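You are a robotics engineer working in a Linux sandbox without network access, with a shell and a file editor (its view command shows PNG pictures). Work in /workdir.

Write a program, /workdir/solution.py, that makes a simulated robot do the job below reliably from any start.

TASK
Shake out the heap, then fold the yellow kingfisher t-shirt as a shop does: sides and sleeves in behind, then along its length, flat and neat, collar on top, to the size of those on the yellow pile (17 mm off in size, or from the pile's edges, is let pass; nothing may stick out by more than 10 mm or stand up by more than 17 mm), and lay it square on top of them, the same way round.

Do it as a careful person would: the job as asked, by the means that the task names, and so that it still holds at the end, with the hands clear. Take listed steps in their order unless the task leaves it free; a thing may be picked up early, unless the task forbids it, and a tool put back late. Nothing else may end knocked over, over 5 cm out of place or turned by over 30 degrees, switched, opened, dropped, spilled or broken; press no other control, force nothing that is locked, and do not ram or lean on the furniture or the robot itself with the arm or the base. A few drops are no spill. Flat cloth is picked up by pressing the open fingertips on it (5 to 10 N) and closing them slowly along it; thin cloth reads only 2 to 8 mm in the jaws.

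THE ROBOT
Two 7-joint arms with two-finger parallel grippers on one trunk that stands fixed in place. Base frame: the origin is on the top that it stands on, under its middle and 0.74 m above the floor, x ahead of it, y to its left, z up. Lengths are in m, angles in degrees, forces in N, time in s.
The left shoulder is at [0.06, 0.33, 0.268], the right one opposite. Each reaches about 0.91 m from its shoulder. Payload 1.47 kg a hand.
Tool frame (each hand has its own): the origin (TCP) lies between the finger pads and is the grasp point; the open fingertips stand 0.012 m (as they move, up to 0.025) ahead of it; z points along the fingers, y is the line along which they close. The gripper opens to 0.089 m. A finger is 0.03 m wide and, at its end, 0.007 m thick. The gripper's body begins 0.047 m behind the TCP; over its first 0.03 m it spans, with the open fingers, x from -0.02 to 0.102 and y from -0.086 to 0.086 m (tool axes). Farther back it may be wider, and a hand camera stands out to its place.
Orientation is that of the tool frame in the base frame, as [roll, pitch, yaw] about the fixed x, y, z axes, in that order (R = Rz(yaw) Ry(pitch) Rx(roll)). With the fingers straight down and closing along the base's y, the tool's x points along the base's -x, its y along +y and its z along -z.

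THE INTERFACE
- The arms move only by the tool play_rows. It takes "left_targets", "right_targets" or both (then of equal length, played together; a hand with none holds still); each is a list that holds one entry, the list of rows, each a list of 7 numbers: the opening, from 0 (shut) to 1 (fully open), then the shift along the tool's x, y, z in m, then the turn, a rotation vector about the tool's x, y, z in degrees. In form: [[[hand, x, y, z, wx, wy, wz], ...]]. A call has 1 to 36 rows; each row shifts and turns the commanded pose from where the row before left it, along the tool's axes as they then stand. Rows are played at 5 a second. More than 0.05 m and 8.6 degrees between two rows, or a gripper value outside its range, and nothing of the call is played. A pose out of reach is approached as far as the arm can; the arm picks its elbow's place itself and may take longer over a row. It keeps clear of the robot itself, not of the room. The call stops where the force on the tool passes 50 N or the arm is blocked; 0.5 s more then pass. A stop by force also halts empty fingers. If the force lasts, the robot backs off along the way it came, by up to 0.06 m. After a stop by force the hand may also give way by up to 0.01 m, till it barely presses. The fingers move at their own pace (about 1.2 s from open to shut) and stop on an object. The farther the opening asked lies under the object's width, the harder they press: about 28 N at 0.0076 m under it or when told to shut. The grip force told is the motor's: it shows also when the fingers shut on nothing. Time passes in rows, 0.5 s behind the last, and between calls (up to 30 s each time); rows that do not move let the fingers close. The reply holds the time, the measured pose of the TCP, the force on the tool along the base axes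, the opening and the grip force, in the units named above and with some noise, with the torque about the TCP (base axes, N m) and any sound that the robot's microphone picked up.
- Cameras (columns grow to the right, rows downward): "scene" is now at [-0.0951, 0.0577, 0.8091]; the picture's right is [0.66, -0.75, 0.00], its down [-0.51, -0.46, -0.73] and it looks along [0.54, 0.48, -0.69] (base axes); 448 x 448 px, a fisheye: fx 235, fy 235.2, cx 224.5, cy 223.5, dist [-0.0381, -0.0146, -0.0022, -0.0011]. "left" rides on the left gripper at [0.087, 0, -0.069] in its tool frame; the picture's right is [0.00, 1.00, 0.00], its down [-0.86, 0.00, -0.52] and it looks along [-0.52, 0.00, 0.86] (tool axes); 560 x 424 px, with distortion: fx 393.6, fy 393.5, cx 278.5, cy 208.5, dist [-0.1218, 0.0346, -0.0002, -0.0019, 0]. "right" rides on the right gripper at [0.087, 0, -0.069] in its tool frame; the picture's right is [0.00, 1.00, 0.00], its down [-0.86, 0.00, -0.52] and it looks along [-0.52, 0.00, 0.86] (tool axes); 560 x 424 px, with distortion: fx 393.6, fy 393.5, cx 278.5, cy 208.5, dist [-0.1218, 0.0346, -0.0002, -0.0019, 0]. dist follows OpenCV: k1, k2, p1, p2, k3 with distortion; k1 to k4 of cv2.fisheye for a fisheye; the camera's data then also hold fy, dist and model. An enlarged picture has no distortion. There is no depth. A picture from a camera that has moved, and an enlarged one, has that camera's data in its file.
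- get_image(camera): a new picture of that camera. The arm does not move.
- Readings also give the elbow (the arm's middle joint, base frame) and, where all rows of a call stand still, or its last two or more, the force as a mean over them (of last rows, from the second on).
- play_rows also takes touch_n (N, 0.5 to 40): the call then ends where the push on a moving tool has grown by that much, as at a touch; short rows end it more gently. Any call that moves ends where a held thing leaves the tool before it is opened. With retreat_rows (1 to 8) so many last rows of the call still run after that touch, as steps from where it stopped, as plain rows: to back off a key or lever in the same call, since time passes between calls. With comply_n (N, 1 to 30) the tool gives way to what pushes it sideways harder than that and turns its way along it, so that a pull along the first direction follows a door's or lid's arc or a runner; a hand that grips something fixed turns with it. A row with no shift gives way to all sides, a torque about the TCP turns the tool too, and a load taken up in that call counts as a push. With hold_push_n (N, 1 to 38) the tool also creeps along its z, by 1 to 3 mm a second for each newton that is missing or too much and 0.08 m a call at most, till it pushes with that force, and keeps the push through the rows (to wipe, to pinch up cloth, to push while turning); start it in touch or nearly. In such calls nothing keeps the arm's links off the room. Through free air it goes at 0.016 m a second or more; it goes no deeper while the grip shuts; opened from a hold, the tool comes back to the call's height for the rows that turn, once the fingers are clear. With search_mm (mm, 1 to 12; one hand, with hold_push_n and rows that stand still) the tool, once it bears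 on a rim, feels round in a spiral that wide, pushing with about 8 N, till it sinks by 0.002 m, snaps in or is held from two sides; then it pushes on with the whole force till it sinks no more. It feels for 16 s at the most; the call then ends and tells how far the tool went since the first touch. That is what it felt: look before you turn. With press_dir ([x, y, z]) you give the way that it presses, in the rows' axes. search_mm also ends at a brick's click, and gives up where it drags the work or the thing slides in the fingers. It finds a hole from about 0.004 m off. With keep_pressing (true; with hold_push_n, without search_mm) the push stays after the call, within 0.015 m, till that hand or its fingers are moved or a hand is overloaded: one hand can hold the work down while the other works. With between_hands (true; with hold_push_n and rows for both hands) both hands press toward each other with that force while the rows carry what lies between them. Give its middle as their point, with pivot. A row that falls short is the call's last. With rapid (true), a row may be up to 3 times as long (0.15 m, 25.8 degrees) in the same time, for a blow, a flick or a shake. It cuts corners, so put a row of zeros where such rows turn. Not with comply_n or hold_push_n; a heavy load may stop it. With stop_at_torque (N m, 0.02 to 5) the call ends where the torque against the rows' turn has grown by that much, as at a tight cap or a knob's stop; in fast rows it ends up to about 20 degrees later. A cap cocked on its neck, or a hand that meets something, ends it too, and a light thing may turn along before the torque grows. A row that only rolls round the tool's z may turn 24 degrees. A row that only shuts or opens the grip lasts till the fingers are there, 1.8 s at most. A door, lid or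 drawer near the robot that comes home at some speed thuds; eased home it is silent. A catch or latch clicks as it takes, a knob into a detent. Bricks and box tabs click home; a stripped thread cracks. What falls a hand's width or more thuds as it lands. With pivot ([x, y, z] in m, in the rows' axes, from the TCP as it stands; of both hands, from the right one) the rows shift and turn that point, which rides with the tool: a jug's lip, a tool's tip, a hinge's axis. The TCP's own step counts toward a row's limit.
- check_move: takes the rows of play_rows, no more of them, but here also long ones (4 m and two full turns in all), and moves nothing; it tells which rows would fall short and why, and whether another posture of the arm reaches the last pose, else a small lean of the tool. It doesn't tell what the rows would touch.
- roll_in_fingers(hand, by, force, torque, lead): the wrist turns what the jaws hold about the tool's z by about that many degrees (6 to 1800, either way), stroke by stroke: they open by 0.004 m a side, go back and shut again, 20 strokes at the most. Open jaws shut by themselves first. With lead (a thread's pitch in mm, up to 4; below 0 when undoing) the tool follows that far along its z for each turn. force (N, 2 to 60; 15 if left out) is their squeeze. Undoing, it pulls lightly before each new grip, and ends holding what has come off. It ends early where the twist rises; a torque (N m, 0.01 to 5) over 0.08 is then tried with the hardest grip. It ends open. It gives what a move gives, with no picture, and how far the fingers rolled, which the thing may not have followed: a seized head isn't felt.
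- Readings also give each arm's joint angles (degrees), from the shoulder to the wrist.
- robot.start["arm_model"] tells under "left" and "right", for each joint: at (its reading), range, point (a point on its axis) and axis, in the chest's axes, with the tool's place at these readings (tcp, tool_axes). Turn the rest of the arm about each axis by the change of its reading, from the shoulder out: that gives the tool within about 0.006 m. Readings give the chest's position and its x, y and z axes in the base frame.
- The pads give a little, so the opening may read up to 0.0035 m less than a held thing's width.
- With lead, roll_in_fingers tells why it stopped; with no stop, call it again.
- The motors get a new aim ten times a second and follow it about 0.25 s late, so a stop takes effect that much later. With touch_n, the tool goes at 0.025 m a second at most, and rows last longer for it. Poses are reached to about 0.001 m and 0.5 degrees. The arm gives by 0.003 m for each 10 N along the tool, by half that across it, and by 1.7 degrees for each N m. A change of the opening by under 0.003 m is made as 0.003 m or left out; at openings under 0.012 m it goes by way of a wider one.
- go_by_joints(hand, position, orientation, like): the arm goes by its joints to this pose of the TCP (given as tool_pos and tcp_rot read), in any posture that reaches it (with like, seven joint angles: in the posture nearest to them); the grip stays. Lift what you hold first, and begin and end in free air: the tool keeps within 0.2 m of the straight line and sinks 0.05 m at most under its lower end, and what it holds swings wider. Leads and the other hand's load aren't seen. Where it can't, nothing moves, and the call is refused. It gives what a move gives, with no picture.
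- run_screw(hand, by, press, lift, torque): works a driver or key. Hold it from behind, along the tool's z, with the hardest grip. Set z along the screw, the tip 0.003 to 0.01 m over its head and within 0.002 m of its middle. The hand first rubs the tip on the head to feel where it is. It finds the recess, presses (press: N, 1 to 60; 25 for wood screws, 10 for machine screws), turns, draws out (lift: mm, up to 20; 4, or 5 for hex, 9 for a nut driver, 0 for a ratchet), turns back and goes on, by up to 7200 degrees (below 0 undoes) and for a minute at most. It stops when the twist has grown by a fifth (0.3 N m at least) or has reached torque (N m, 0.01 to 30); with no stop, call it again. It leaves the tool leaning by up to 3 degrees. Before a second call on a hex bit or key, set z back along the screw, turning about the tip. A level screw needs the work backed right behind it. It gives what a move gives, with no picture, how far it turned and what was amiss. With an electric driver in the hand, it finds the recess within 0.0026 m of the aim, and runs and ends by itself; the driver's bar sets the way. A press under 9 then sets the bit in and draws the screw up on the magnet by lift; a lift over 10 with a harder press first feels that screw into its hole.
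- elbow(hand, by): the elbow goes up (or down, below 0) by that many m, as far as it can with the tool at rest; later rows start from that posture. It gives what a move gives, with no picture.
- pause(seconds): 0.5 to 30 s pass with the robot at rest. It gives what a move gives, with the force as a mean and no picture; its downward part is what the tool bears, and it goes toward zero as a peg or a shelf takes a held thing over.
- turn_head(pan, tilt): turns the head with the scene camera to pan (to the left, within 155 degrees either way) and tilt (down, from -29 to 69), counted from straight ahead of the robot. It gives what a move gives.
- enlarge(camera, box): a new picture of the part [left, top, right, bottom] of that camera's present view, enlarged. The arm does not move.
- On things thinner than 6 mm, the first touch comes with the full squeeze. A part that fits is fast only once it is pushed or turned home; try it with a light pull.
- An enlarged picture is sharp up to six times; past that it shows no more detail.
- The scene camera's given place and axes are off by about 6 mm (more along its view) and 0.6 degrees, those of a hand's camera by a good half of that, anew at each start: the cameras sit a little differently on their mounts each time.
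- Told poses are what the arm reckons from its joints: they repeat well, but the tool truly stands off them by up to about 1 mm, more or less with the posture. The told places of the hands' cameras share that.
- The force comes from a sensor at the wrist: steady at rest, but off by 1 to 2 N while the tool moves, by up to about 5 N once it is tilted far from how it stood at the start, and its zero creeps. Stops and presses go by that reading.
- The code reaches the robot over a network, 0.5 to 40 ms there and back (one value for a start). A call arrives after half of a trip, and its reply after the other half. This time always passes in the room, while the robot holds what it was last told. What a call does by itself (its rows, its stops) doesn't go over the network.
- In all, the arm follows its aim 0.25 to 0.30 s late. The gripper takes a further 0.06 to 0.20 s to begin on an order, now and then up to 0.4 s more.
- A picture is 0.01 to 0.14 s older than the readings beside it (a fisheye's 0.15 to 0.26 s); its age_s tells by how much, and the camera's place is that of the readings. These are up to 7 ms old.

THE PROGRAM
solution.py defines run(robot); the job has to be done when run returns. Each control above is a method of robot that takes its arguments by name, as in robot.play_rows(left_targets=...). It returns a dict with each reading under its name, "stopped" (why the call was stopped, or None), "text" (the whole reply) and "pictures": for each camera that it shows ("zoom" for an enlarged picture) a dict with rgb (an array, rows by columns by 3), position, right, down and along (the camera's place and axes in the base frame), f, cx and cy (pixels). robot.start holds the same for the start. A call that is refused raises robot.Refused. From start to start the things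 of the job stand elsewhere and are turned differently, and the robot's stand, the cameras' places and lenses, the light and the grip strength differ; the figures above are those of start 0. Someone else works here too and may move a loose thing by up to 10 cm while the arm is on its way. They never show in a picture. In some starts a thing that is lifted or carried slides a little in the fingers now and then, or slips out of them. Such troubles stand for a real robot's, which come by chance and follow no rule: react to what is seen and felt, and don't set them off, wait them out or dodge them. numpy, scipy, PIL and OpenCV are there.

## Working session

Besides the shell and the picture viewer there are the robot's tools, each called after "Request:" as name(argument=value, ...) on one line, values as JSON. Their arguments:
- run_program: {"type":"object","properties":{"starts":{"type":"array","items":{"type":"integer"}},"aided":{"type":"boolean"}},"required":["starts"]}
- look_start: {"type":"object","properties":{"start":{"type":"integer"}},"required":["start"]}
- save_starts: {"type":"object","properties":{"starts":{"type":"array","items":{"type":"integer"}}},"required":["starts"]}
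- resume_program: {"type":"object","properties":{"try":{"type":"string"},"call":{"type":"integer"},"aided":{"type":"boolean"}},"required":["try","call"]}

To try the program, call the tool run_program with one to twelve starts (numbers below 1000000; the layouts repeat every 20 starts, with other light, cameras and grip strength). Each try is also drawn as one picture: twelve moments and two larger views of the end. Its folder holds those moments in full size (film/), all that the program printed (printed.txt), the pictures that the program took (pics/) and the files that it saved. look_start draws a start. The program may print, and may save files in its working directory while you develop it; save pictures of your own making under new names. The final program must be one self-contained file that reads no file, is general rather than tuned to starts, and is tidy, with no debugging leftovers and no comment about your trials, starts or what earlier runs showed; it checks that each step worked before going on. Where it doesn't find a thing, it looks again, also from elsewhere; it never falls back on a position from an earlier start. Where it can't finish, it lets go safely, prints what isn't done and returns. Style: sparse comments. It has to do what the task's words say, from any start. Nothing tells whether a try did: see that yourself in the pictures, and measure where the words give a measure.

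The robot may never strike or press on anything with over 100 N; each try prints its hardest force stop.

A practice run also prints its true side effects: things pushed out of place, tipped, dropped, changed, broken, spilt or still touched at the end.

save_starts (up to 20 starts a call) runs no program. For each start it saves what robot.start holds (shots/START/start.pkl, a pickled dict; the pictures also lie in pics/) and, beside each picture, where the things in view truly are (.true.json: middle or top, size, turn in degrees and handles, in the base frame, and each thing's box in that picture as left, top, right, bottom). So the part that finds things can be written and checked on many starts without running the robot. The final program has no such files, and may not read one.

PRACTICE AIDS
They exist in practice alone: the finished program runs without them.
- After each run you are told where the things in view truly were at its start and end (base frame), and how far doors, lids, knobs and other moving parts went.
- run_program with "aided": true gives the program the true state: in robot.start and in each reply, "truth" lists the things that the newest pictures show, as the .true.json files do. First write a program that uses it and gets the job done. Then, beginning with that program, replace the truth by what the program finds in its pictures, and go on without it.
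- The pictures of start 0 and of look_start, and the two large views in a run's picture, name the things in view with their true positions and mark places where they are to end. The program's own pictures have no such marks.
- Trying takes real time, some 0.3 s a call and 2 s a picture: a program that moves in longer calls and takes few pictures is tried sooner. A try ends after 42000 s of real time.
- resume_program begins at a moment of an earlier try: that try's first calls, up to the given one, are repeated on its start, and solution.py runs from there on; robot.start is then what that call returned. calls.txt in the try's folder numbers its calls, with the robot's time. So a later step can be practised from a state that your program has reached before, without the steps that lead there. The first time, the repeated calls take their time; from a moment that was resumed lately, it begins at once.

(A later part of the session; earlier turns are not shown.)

View /workdir/tmp/m.jpg

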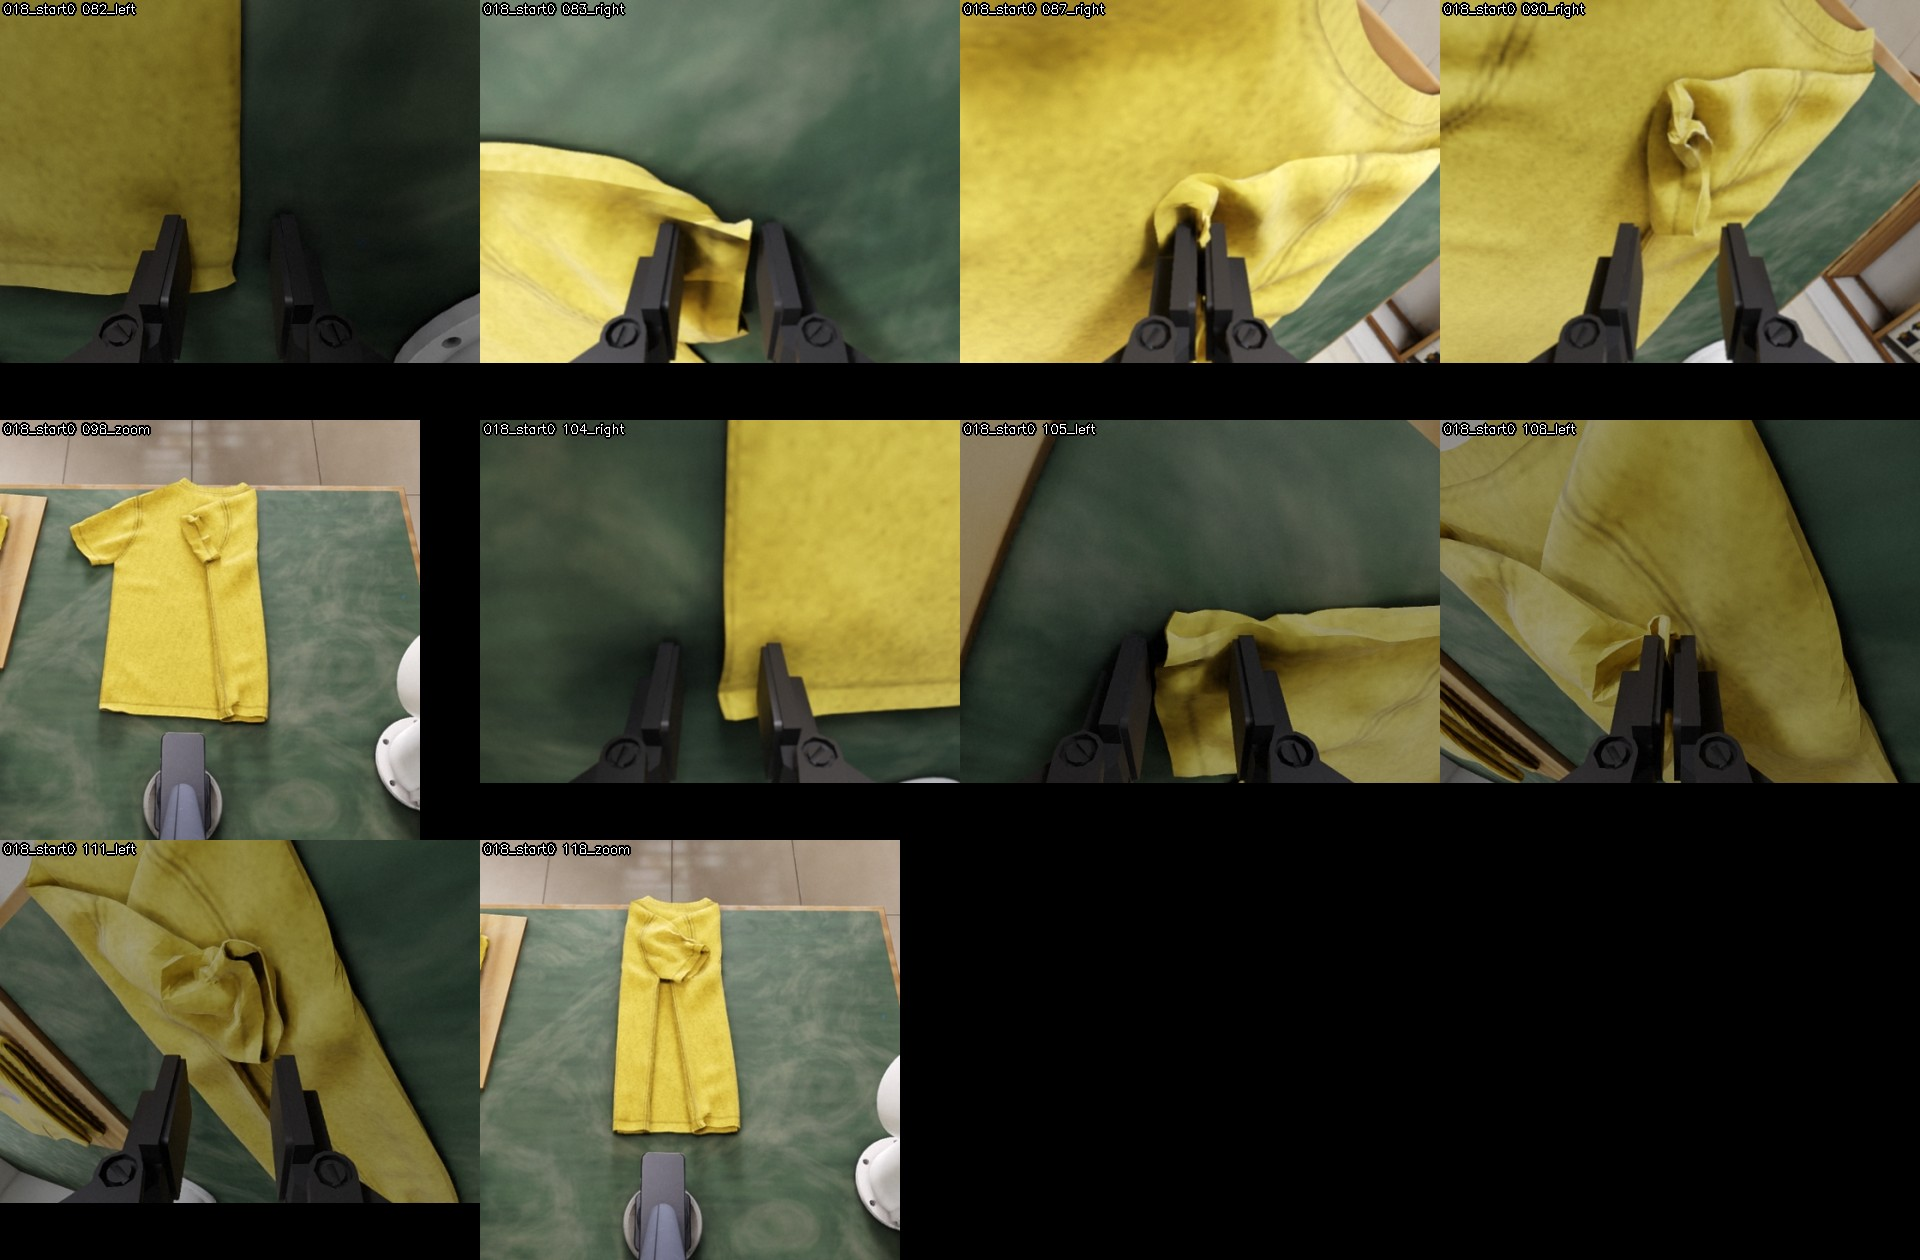

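```bash
cd /workdir && ls -la . dev runs
```

```text
.:
total 68
drwxr-xr-x  9 agent agent  4096 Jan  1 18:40 .
drwxr-xr-x 22 root  root   4096 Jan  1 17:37 ..
drwxr-xr-x  2 agent agent  4096 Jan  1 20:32 __pycache__
drwxr-xr-x  2 agent agent  4096 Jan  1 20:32 dev
drwxr-xr-x  2 agent agent  4096 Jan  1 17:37 pics
drwxr-xr-x 22 agent agent  4096 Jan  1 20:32 runs
drwxr-xr-x 22 agent agent  4096 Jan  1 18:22 shots
-rw-r--r--  1 agent agent 24577 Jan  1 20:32 solution.py
drwxr-xr-x  3 agent agent  4096 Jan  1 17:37 start0
drwxr-xr-x  2 agent agent  4096 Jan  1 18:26 tmp

dev:
total 112
drwxr-xr-x 2 agent agent 4096 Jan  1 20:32 .
drwxr-xr-x 9 agent agent 4096 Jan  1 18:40 ..
-rw-r--r-- 1 agent agent 3540 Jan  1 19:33 arm.py
-rw-r--r-- 1 agent agent 8148 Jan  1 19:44 base.py
-rw-r--r-- 1 agent agent 7753 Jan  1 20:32 cloth.py
-rw-r--r-- 1 agent agent 3124 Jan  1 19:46 dbg.py
-rw-r--r-- 1 agent agent  807 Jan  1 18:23 e1.py
-rw-r--r-- 1 agent agent  474 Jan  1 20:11 e10.py
-rw-r--r-- 1 agent agent 1111 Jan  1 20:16 e11.py
-rw-r--r-- 1 agent agent  484 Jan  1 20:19 e12.py
-rw-r--r-- 1 agent agent  613 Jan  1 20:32 e13.py
-rw-r--r-- 1 agent agent 2887 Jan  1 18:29 e2.py
-rw-r--r-- 1 agent agent 1455 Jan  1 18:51 e3.py
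-rw-r--r-- 1 agent agent 1041 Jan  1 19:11 e4.py
-rw-r--r-- 1 agent agent 3720 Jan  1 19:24 e5.py
-rw-r--r-- 1 agent agent 2357 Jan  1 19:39 e6.py
-rw-r--r-- 1 agent agent 1434 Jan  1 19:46 e7.py
-rw-r--r-- 1 agent agent 1875 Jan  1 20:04 e8.py
-rw-r--r-- 1 agent agent 1142 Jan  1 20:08 e9.py
-rw-r--r-- 1 agent agent  282 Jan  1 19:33 fake.py
-rw-r--r-- 1 agent agent 1307 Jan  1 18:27 kin.py
-rwxr-xr-x 1 agent agent  181 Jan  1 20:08 last.sh
-rwxr-xr-x 1 agent agent  128 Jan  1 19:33 mk.sh
-rw-r--r-- 1 agent agent  975 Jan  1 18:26 mont.py
-rw-r--r-- 1 agent agent 1399 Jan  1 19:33 stage.py
-rw-r--r-- 1 agent agent 1484 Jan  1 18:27 tools.py

runs:
total 88
drwxr-xr-x 22 agent agent 4096 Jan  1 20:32 .
drwxr-xr-x  9 agent agent 4096 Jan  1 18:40 ..
drwxr-xr-x  3 agent agent 4096 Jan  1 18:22 002_start1
drwxr-xr-x  4 agent agent 4096 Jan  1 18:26 003_start1
drwxr-xr-x  4 agent agent 4096 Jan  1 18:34 004_start0
drwxr-xr-x  4 agent agent 4096 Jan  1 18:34 004_start1
drwxr-xr-x  4 agent agent 4096 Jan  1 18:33 004_start2
drwxr-xr-x  4 agent agent 4096 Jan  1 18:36 004_start4
drwxr-xr-x  4 agent agent 4096 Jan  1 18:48 005_start0
drwxr-xr-x  4 agent agent 4096 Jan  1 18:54 006_start0
drwxr-xr-x  4 agent agent 4096 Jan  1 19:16 007_start0
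drwxr-xr-x  4 agent agent 4096 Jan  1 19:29 008_start0
drwxr-xr-x  4 agent agent 4096 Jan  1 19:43 009_start0
drwxr-xr-x  4 agent agent 4096 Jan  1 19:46 010_start0
drwxr-xr-x  4 agent agent 4096 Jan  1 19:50 011_start0
drwxr-xr-x  4 agent agent 4096 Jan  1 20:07 012_start0
drwxr-xr-x  4 agent agent 4096 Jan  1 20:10 013_start0
drwxr-xr-x  4 agent agent 4096 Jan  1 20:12 014_start0
drwxr-xr-x  4 agent agent 4096 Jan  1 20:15 015_start0
drwxr-xr-x  4 agent agent 4096 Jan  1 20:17 016_start0
drwxr-xr-x  4 agent agent 4096 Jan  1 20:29 017_start0
drwxr-xr-x  4 agent agent 4096 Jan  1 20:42 018_start0
```

```bash
cd /workdir && cat dev/base.py dev/arm.py dev/stage.py dev/dbg.py
```

```text
import math
import numpy as np
import cv2
from scipy.spatial.transform import Rotation as Rot, Slerp

HANDS = ("left", "right")
SIDE = {"left": 1, "right": -1}
SHOULDER = {"left": np.array([0.06, 0.33]), "right": np.array([0.06, -0.33])}
WALL_X = -0.12
TIP = 0.025
DOWN = np.diag([-1.0, 1.0, -1.0])


def rz(deg):
    return Rot.from_euler("z", deg, degrees=True).as_matrix()


def about(axis, deg):
    axis = np.asarray(axis, float)
    return Rot.from_rotvec(axis / np.linalg.norm(axis) * math.radians(deg)).as_matrix()


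def frame(yaw, lean_x=0.0, lean_y=0.0):
    """Tool axes: fingers down and turned by yaw, then swung toward +x and +y by the leans."""
    return Rot.from_rotvec([lean_y, -lean_x, 0], degrees=True).as_matrix() @ rz(yaw) @ DOWN


def unit(deg):
    return np.array([math.cos(math.radians(deg)), math.sin(math.radians(deg))])


def heading(v):
    return math.degrees(math.atan2(v[1], v[0]))


def nearest(angle, to, period=360.0):
    return angle + period * round((to - angle) / period)


class Cam:
    def __init__(self, pic):
        self.rgb = np.asarray(pic["rgb"])
        self.pos = np.array(pic["position"], float)
        u, _, vt = np.linalg.svd(np.array([pic["right"], pic["down"], pic["along"]], float))
        self.R = u @ vt
        self.f = np.array([pic["f"], pic.get("fy", pic["f"])], float)
        self.c = np.array([pic["cx"], pic["cy"]], float)
        self.model = pic.get("model")
        self.dist = np.array(pic.get("dist", [0] * 5), float)

    def project(self, pts):
        q = (np.asarray(pts, float) - self.pos) @ self.R.T
        k = self.dist
        z = np.maximum(q[..., 2], 1e-6)
        x, y = q[..., 0] / z, q[..., 1] / z
        r2 = x * x + y * y
        if self.model == "fisheye":
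            r = np.sqrt(r2) + 1e-12
            t = np.arctan(r)
            s = t * (1 + k[0] * t**2 + k[1] * t**4 + k[2] * t**6 + k[3] * t**8) / r
            u, v = x * s, y * s
        else:
            r2 = np.minimum(r2, 2.0)
            s = 1 + k[0] * r2 + k[1] * r2**2 + k[4] * r2**3
            u = x * s + 2 * k[2] * x * y + k[3] * (r2 + 2 * x * x)
            v = y * s + k[2] * (r2 + 2 * y * y) + 2 * k[3] * x * y
        return np.stack([u, v], -1) * self.f + self.c

    def rays(self, px):
        px = np.asarray(px, float).reshape(-1, 1, 2)
        K = np.array([[self.f[0], 0, self.c[0]], [0, self.f[1], self.c[1]], [0, 0, 1]])
        if self.model == "fisheye":
            n = cv2.fisheye.undistortPoints(px, K, self.dist[:4])
        else:
            n = cv2.undistortPointsIter(px, K, self.dist, None, None, (3, 20, 1e-9))
        d = np.c_[n.reshape(-1, 2), np.ones(len(px))] @ self.R
        return d / np.linalg.norm(d, axis=1, keepdims=True)

    def on_plane(self, px, z=0.0):
        d = self.rays(px)
        return self.pos + d * ((z - self.pos[2]) / d[:, 2])[:, None]


class Bot:
    """A hand's pose is [x, y, z, yaw, lean_x, lean_y, grip]; its yaw runs on without wrapping."""

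    def __init__(self, robot):
        self.robot = robot
        self.last = dict(robot.start)
        chest = np.array(self.last["chest position"], float)
        self.arms = {h: Arm(h, self.last.get("arm_model", MODEL)[h], chest) for h in HANDS}
        self.grip, self.aim = {}, {}
        for h in HANDS:
            g = self.opening(h) / 0.0887
            self.grip[h] = min(g, 1.0) if g > 0.2 else 0.0

    def pos(self, h):
        return np.array(self.last[h + "_tool_pos"], float)

    def rot(self, h):
        return Rot.from_euler("xyz", self.last[h + "_tcp_rot"], degrees=True).as_matrix()

    def force(self, h):
        return np.array(self.last[h + "_ft_force"], float)

    def opening(self, h):
        return float(self.last[h + "_opening"])

    def pose(self, h):
        """Where the hand is; while it is pushed off its aim, that aim."""
        aim = self.aim.get(h)
        if aim is not None and np.linalg.norm(self.force(h)) > 2 and np.linalg.norm(aim[:3] - self.pos(h)) < 0.01:
            return aim.copy()
        p, r = self.pos(h), self.rot(h)
        z = r[:, 2]
        lean = z[:2] / max(np.hypot(z[0], z[1]), 1e-9) * math.degrees(math.acos(np.clip(-z[2], -1, 1)))
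        yaw = heading(-((frame(0, *lean) @ DOWN).T @ r[:, 0]))
        mid = heading(p[:2] - SHOULDER[h]) + 180 + SIDE[h] * self.last[h + "_joint angles"][6]
        return np.array([*p, nearest(yaw, mid), *lean, self.grip[h]])

    def take(self, reply):
        self.last.update(reply)
        return reply

    def play(self, paths, **opts):
        """paths: hand -> poses, one a row."""
        n = max(map(len, paths.values()))
        paths = {h: [self.pose(h), *p] + [p[-1]] * (n - len(p)) for h, p in paths.items()}
        for i in range(0, n, 36):
            args = {}
            for h, path in paths.items():
                rows = []
                for a, b in zip(path[i:i + 36], path[i + 1:i + 37]):
                    r = frame(*a[3:6])
                    turn = Rot.from_matrix(r.T @ frame(*b[3:6])).as_rotvec(degrees=True)
                    rows.append([float(v) for v in (np.clip(b[6], 0, 1), *r.T @ (b[:3] - a[:3]), *turn)])
                args[h + "_targets"] = [rows]
                self.grip[h], self.aim[h] = rows[-1][0], np.array(b)
            reply = self.take(self.robot.play_rows(**args, **opts))
            if reply["stopped"]:
                self.aim = {}
                break
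        return reply

    def route(self, goals, step=0.048, turn=8.2, start=None):
        """Rows through the goals (hand -> pose or list of poses; nan keeps a value), the hands in step."""
        goals = {h: np.atleast_2d(np.array(g, float)) for h, g in goals.items()}
        now = start or {h: self.pose(h) for h in goals}
        paths = {h: [] for h in goals}
        for k in range(max(map(len, goals.values()))):
            nxt, n = {}, 1
            for h, g in goals.items():
                g = g[min(k, len(g) - 1)]
                nxt[h] = np.where(np.isnan(g), now[h], g)
                d = nxt[h] - now[h]
                swing = math.hypot(abs(d[3]) + 0.3 * np.hypot(d[4], d[5]) * (abs(d[3]) > 5), np.hypot(d[4], d[5]))
                n = max(n, math.ceil(np.linalg.norm(d[:3]) / step), math.ceil(swing / turn))
            for h in goals:
                paths[h] += [now[h] + (nxt[h] - now[h]) * t / n for t in range(1, n + 1)]
            now = nxt
        return paths

    def go(self, goals, step=0.048, turn=8.2, wait=0, **opts):
        paths = self.route(goals, step, turn)
        return self.play({h: p + [p[-1]] * wait for h, p in paths.items()}, **opts)

    def jump(self, h, pose, q):
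        angles = Rot.from_matrix(frame(*pose[3:6])).as_euler("xyz", degrees=True)
        return self.take(self.robot.go_by_joints(hand=h, position=pose[:3].tolist(), orientation=angles.tolist(),
                                                 like=np.asarray(q, float).tolist()))

    def plan(self, goals, flips=(0, 180)):
        goals = {h: np.array(g, float) for h, g in goals.items()}
        rows = self.route(goals, 0.04, 10, start={h: g[0] for h, g in goals.items()})
        rows = {h: [goals[h][0]] + r for h, r in rows.items()}
        return choose_postures(self.arms, rows, flips)

    def stage(self, goals, flips=(0, 180)):
        """Goes to the first of the goals in postures that suit them all."""
        choice, room = self.plan(goals, flips)
        log("stage room %.3f" % room, {h: (q.round().tolist(), t) for h, (q, t) in choice.items()})
        for h, (q, turn) in choice.items():
            self.jump(h, np.array(goals[h][0]) + np.eye(7)[3] * turn, q)
        return room

    def park(self):
        for h in HANDS:
            self.jump(h, P([0.40, 0.47 * SIDE[h]], 0.3, 180, (0, 0)), [-22, -20, 0, 125, 0, 75, -22])

    def look(self, name):
        return Cam(self.robot.get_image(camera=name)["pictures"][name])

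    def zoom(self, name, box):
        return Cam(self.robot.enlarge(camera=name, box=[int(b) for b in box])["pictures"]["zoom"])


def P(xy=(np.nan, np.nan), z=np.nan, yaw=np.nan, lean=(np.nan, np.nan), grip=np.nan):
    return np.array([xy[0], xy[1], z, yaw, lean[0], lean[1], grip], float)


class Arm:
    """Kinematics of one arm, for many postures at once."""

    RADII = np.array([.07, .07, .06, .06, .06, .055, .05, .05, .05, .05, .05, .05, .05, .045, .03, .025])

    def __init__(self, hand, model, chest):
        self.hand = hand
        self.at = np.array(model["at"], float)
        self.range = np.array(model["range"], float)
        self.point = np.array(model["point"], float) + chest
        self.axis = np.array(model["axis"], float)
        self.axis /= np.linalg.norm(self.axis, axis=1, keepdims=True)
        self.tcp = np.array(model["tcp"], float) + chest
        self.tool = np.array(model["tool_axes"], float).T

    def forward(self, q):
        n = len(q)
        turns = Rot.from_rotvec((np.radians(q - self.at)[..., None] * self.axis).reshape(-1, 3))
        turns = turns.as_matrix().reshape(n, 7, 3, 3)
        r, t = np.tile(np.eye(3), (n, 1, 1)), np.zeros((n, 3))
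        points, axes = [], []
        for i in range(7):
            points.append(r @ self.point[i] + t)
            axes.append(r @ self.axis[i])
            r = r @ turns[:, i]
            t = points[-1] - r @ self.point[i]
        return r @ self.tcp + t, r @ self.tool, np.stack(points, 1), np.stack(axes, 1)

    def toward(self, q, pos, rot, steps, free=1.0):
        for _ in range(steps):
            p, r, points, axes = self.forward(q)
            err = np.c_[pos - p, Rot.from_matrix(rot @ r.transpose(0, 2, 1)).as_rotvec()]
            jt = np.concatenate([np.cross(axes, p[:, None] - points), axes], 2) * np.reshape(free, (-1, 1))
            dq = (jt @ np.linalg.solve(jt.transpose(0, 2, 1) @ jt + 1e-5 * np.eye(6), err[..., None]))[..., 0]
            q = q + np.degrees(dq / np.maximum(1, np.abs(dq).max(1, keepdims=True) / 0.3))
        return q, np.linalg.norm(err[:, :3], axis=1) + 0.2 * np.linalg.norm(err[:, 3:], axis=1)

    def postures(self, pose, yaws, twists):
        s, az = SIDE[self.hand], heading(pose[:2] - SHOULDER[self.hand])
        q = np.array([[-s * az - t, -10, t, 125, 0, 60, s * (y - az - 180)] for y, t in zip(yaws, twists)])
        rot = np.array([frame(y, *pose[4:6]) for y in yaws])
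        return self.toward(q, pose[:3], rot, 25, [1, 1, 0, 1, 1, 1, 1])[0]

    def balls(self, q):
        p, r, j, _ = self.forward(q)
        z = r[:, :, 2]
        upper = [j[:, 1] + t * (j[:, 3] - j[:, 1]) for t in (0, .33, .66, 1)]
        fore = [j[:, 3] + t * (j[:, 5] - j[:, 3]) for t in (.25, .5, .75, 1)]
        hand = [p - d * z for d in (.27, .23, .19, .15, .11, .07, .02)]
        return np.stack(upper + fore + hand + [p + r @ [.087, 0, -.069]], 1)

    def follow(self, q, rows, flips):
        """Least room (m) that each posture has left along the rows, and where its links pass."""
        room, track = np.full(len(q), 1.0), []
        spin = np.array([rz(-f) for f in flips])
        for row in rows:
            q, miss = self.toward(q, row[:3], frame(*row[3:6]) @ spin, 3)
            c = self.balls(q)
            joints = np.minimum(q - self.range[:, 0], self.range[:, 1] - q).min(1)
            base = np.linalg.norm(c[:, 8:, :2] - SHOULDER[self.hand], axis=2) - self.RADII[8:] - 0.07
            room = np.min([
                room, 0.1 - 10 * miss, 0.002 * (joints - 4), 0.003 * (q[:, 3] - 22), 0.003 * (np.abs(q[:, 5]) - 6),
                c[:, 3, 0] - WALL_X, c[:, 3, 2] - 0.3, c[:, -1, 2] - 0.02, base.min(1),
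                (np.linalg.norm(c[:, 2:, :2], axis=2) - self.RADII[2:]).min(1) - 0.04], 0)
            track.append(c)
        return room, np.stack(track, 1)


def choose_postures(arms, rows, flips):
    """Start posture and half turn of the wrist for each hand that leave most room along the rows."""
    options = {}
    for h, path in rows.items():
        mid = heading(path[0][:2] - SHOULDER[h]) + 180
        turns = sorted({nearest(path[0][3] + f, mid) - path[0][3] for f in flips})
        turn, twist = np.array([(f, t) for f in turns for t in (-50, -25, 0, 25, 50, 75)], float).T
        q = arms[h].postures(path[0], path[0][3] + turn, twist)
        room, track = arms[h].follow(q, path, turn)
        options[h] = (q, turn, room, track, 1e-4 * np.abs(twist - 10) + 3e-5 * np.abs(q[:, 6]))
    if len(rows) == 1:
        (h, (q, turn, room, _, cost)), = options.items()
        i = int(np.argmax(np.minimum(room, 0.04) - cost))
        return {h: (q[i], turn[i])}, room[i]
    a, b = options["left"], options["right"]
    room = np.minimum(a[2][:, None], b[2][None])
    for i in range(len(a[0])):
        gap = np.linalg.norm(a[3][i][None, :, :, None] - b[3][:, :, None], axis=-1) - Arm.RADII[:, None] - Arm.RADII
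        room[i] = np.minimum(room[i], gap.min((1, 2, 3)))
    each = np.minimum(a[2], 0.04)[:, None] + np.minimum(b[2], 0.04)[None]
    i, j = np.unravel_index(np.argmax(np.minimum(room, 0.03) + 0.5 * each - a[4][:, None] - b[4][None]), room.shape)
    return {"left": (a[0][i], a[1][i]), "right": (b[0][j], b[1][j])}, room[i, j]

import time as _time, pickle as _pickle
_T0 = _time.time()
_STARTS = {0: [0.5007, -0.003, 0.3144], 1: [0.4618, -0.0264, 0.3261], 2: [0.4627, 0.0064, 0.3609], 3: [0.3878, -0.0519, 0.3375], 4: [0.4627, -0.0102, 0.3358], 5: [0.3859, -0.066, 0.3247], 6: [0.4627, -0.0012, 0.3509], 7: [0.3903, -0.0321, 0.3118], 8: [0.3898, -0.0339, 0.3165], 9: [0.3858, -0.0645, 0.2943], 10: [0.384, -0.0782, 0.3371], 11: [0.4601, -0.046, 0.3534], 12: [0.3847, -0.0723, 0.3281], 13: [0.4584, -0.0595, 0.2746], 14: [0.4626, -0.0163, 0.364], 15: [0.5016, -0.0277, 0.2801], 16: [0.4628, -0.008, 0.2821], 17: [0.4625, -0.0178, 0.3654], 18: [0.389, -0.0469, 0.2867], 19: [0.3897, -0.0384, 0.3253]}
_print = print
def log(*a):
    a = [str(x).replace('np.float64', '') for x in a]
    with open("log.txt", "a") as f:
        _print(*a, file=f)
def which(robot):
    p = np.array(robot.start["right_tool_pos"])
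    return min(_STARTS, key=lambda i: np.linalg.norm(p - _STARTS[i]))
def truth(b):
    for t in (b.last.get("truth") or []):
        if "kingfisher" in t.get("name", ""):
            return t
def show(b, tag="", q=False):
    r = b.last
    log("##", tag, "t=%.1f real=%d" % (r["clock"], _time.time() - _T0), "stop=%s" % r.get("stopped") if r.get("stopped") else "")
    for h in HANDS:
        p = b.pose(h)
        log("   ", h[0], r[h + "_tool_pos"], p[3:6].round().tolist(), "F", r[h + "_ft_force"], "op", r[h + "_opening"], r[h+"_grasp_force"], "elb", r[h+"_elbow"][0], r[h + "_joint angles"] if q else "")
    t = truth(b)
    if t: log("    T", t.get("own_corners"), "neck", t.get("neck"), "open", t.get("lies_open"), "top", t.get("top_z"))
MODEL = {'left': {'at': [48.9, -33.88, -26.42, 123.46, -14.38, 87.72, -152.88], 'range': [[-175.0, 175.0], [-116.0, 118.0], [-175.0, 175.0], [-3.0, 181.0], [-175.0, 175.0], [-95.0, 178.0], [-175.0, 175.0]], 'point': [[0.06, 0.33, 0.0], [0.06, 0.33, 0.0], [-0.0474, 0.4531, 0.2433], [-0.0041, 0.439, 0.2695], [0.3121, 0.2989, 0.3303], [0.3121, 0.2989, 0.3303], [0.3796, 0.2643, 0.2332]], 'axis': [[0.0, 0.0, -1.0], [0.7536, 0.6574, 0.0], [0.3664, -0.42, -0.8303], [0.4321, 0.8671, -0.248], [-0.8895, 0.4551, 0.0414], [0.4555, 0.8903, 0.0002], [0.0014, -0.0009, 1.0]], 'slides': [False, False, False, False, False, False, False], 'tcp': [0.3794, 0.2645, 0.0834], 'tool_axes': [[-1.0, -0.0005, 0.0014], [-0.0005, 1.0, 0.0009], [-0.0014, 0.0009, -1.0]]}, 'right': {'at': [25.79, 4.89, 11.9, 95.12, -0.98, 80.08, -142.15], 'range': [[-175.0, 175.0], [-116.0, 118.0], [-175.0, 175.0], [-3.0, 181.0], [-175.0, 175.0], [-95.0, 178.0], [-175.0, 175.0]], 'point': [[0.06, -0.33, 0.0], [0.06, -0.33, 0.0], [0.0825, -0.3191, 0.292], [0.1239, -0.2871, 0.2876], [0.4018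, -0.0731, 0.305], [0.4018, -0.0731, 0.305], [0.4618, -0.0265, 0.208]], 'axis': [[0.0, 0.0, 1.0], [-0.4351, 0.9004, 0.0], [0.0768, 0.0371, 0.9964], [-0.6107, 0.7917, 0.0176], [0.7781, 0.6041, -0.1721], [-0.6131, 0.79, 0.0008], [-0.0004, 0.0007, -1.0]], 'slides': [False, False, False, False, False, False, False], 'tcp': [0.4617, -0.0264, 0.0582], 'tool_axes': [[-1.0, 0.0006, 0.0004], [0.0006, 1.0, 0.0007], [-0.0004, 0.0007, -1.0]]}}
```

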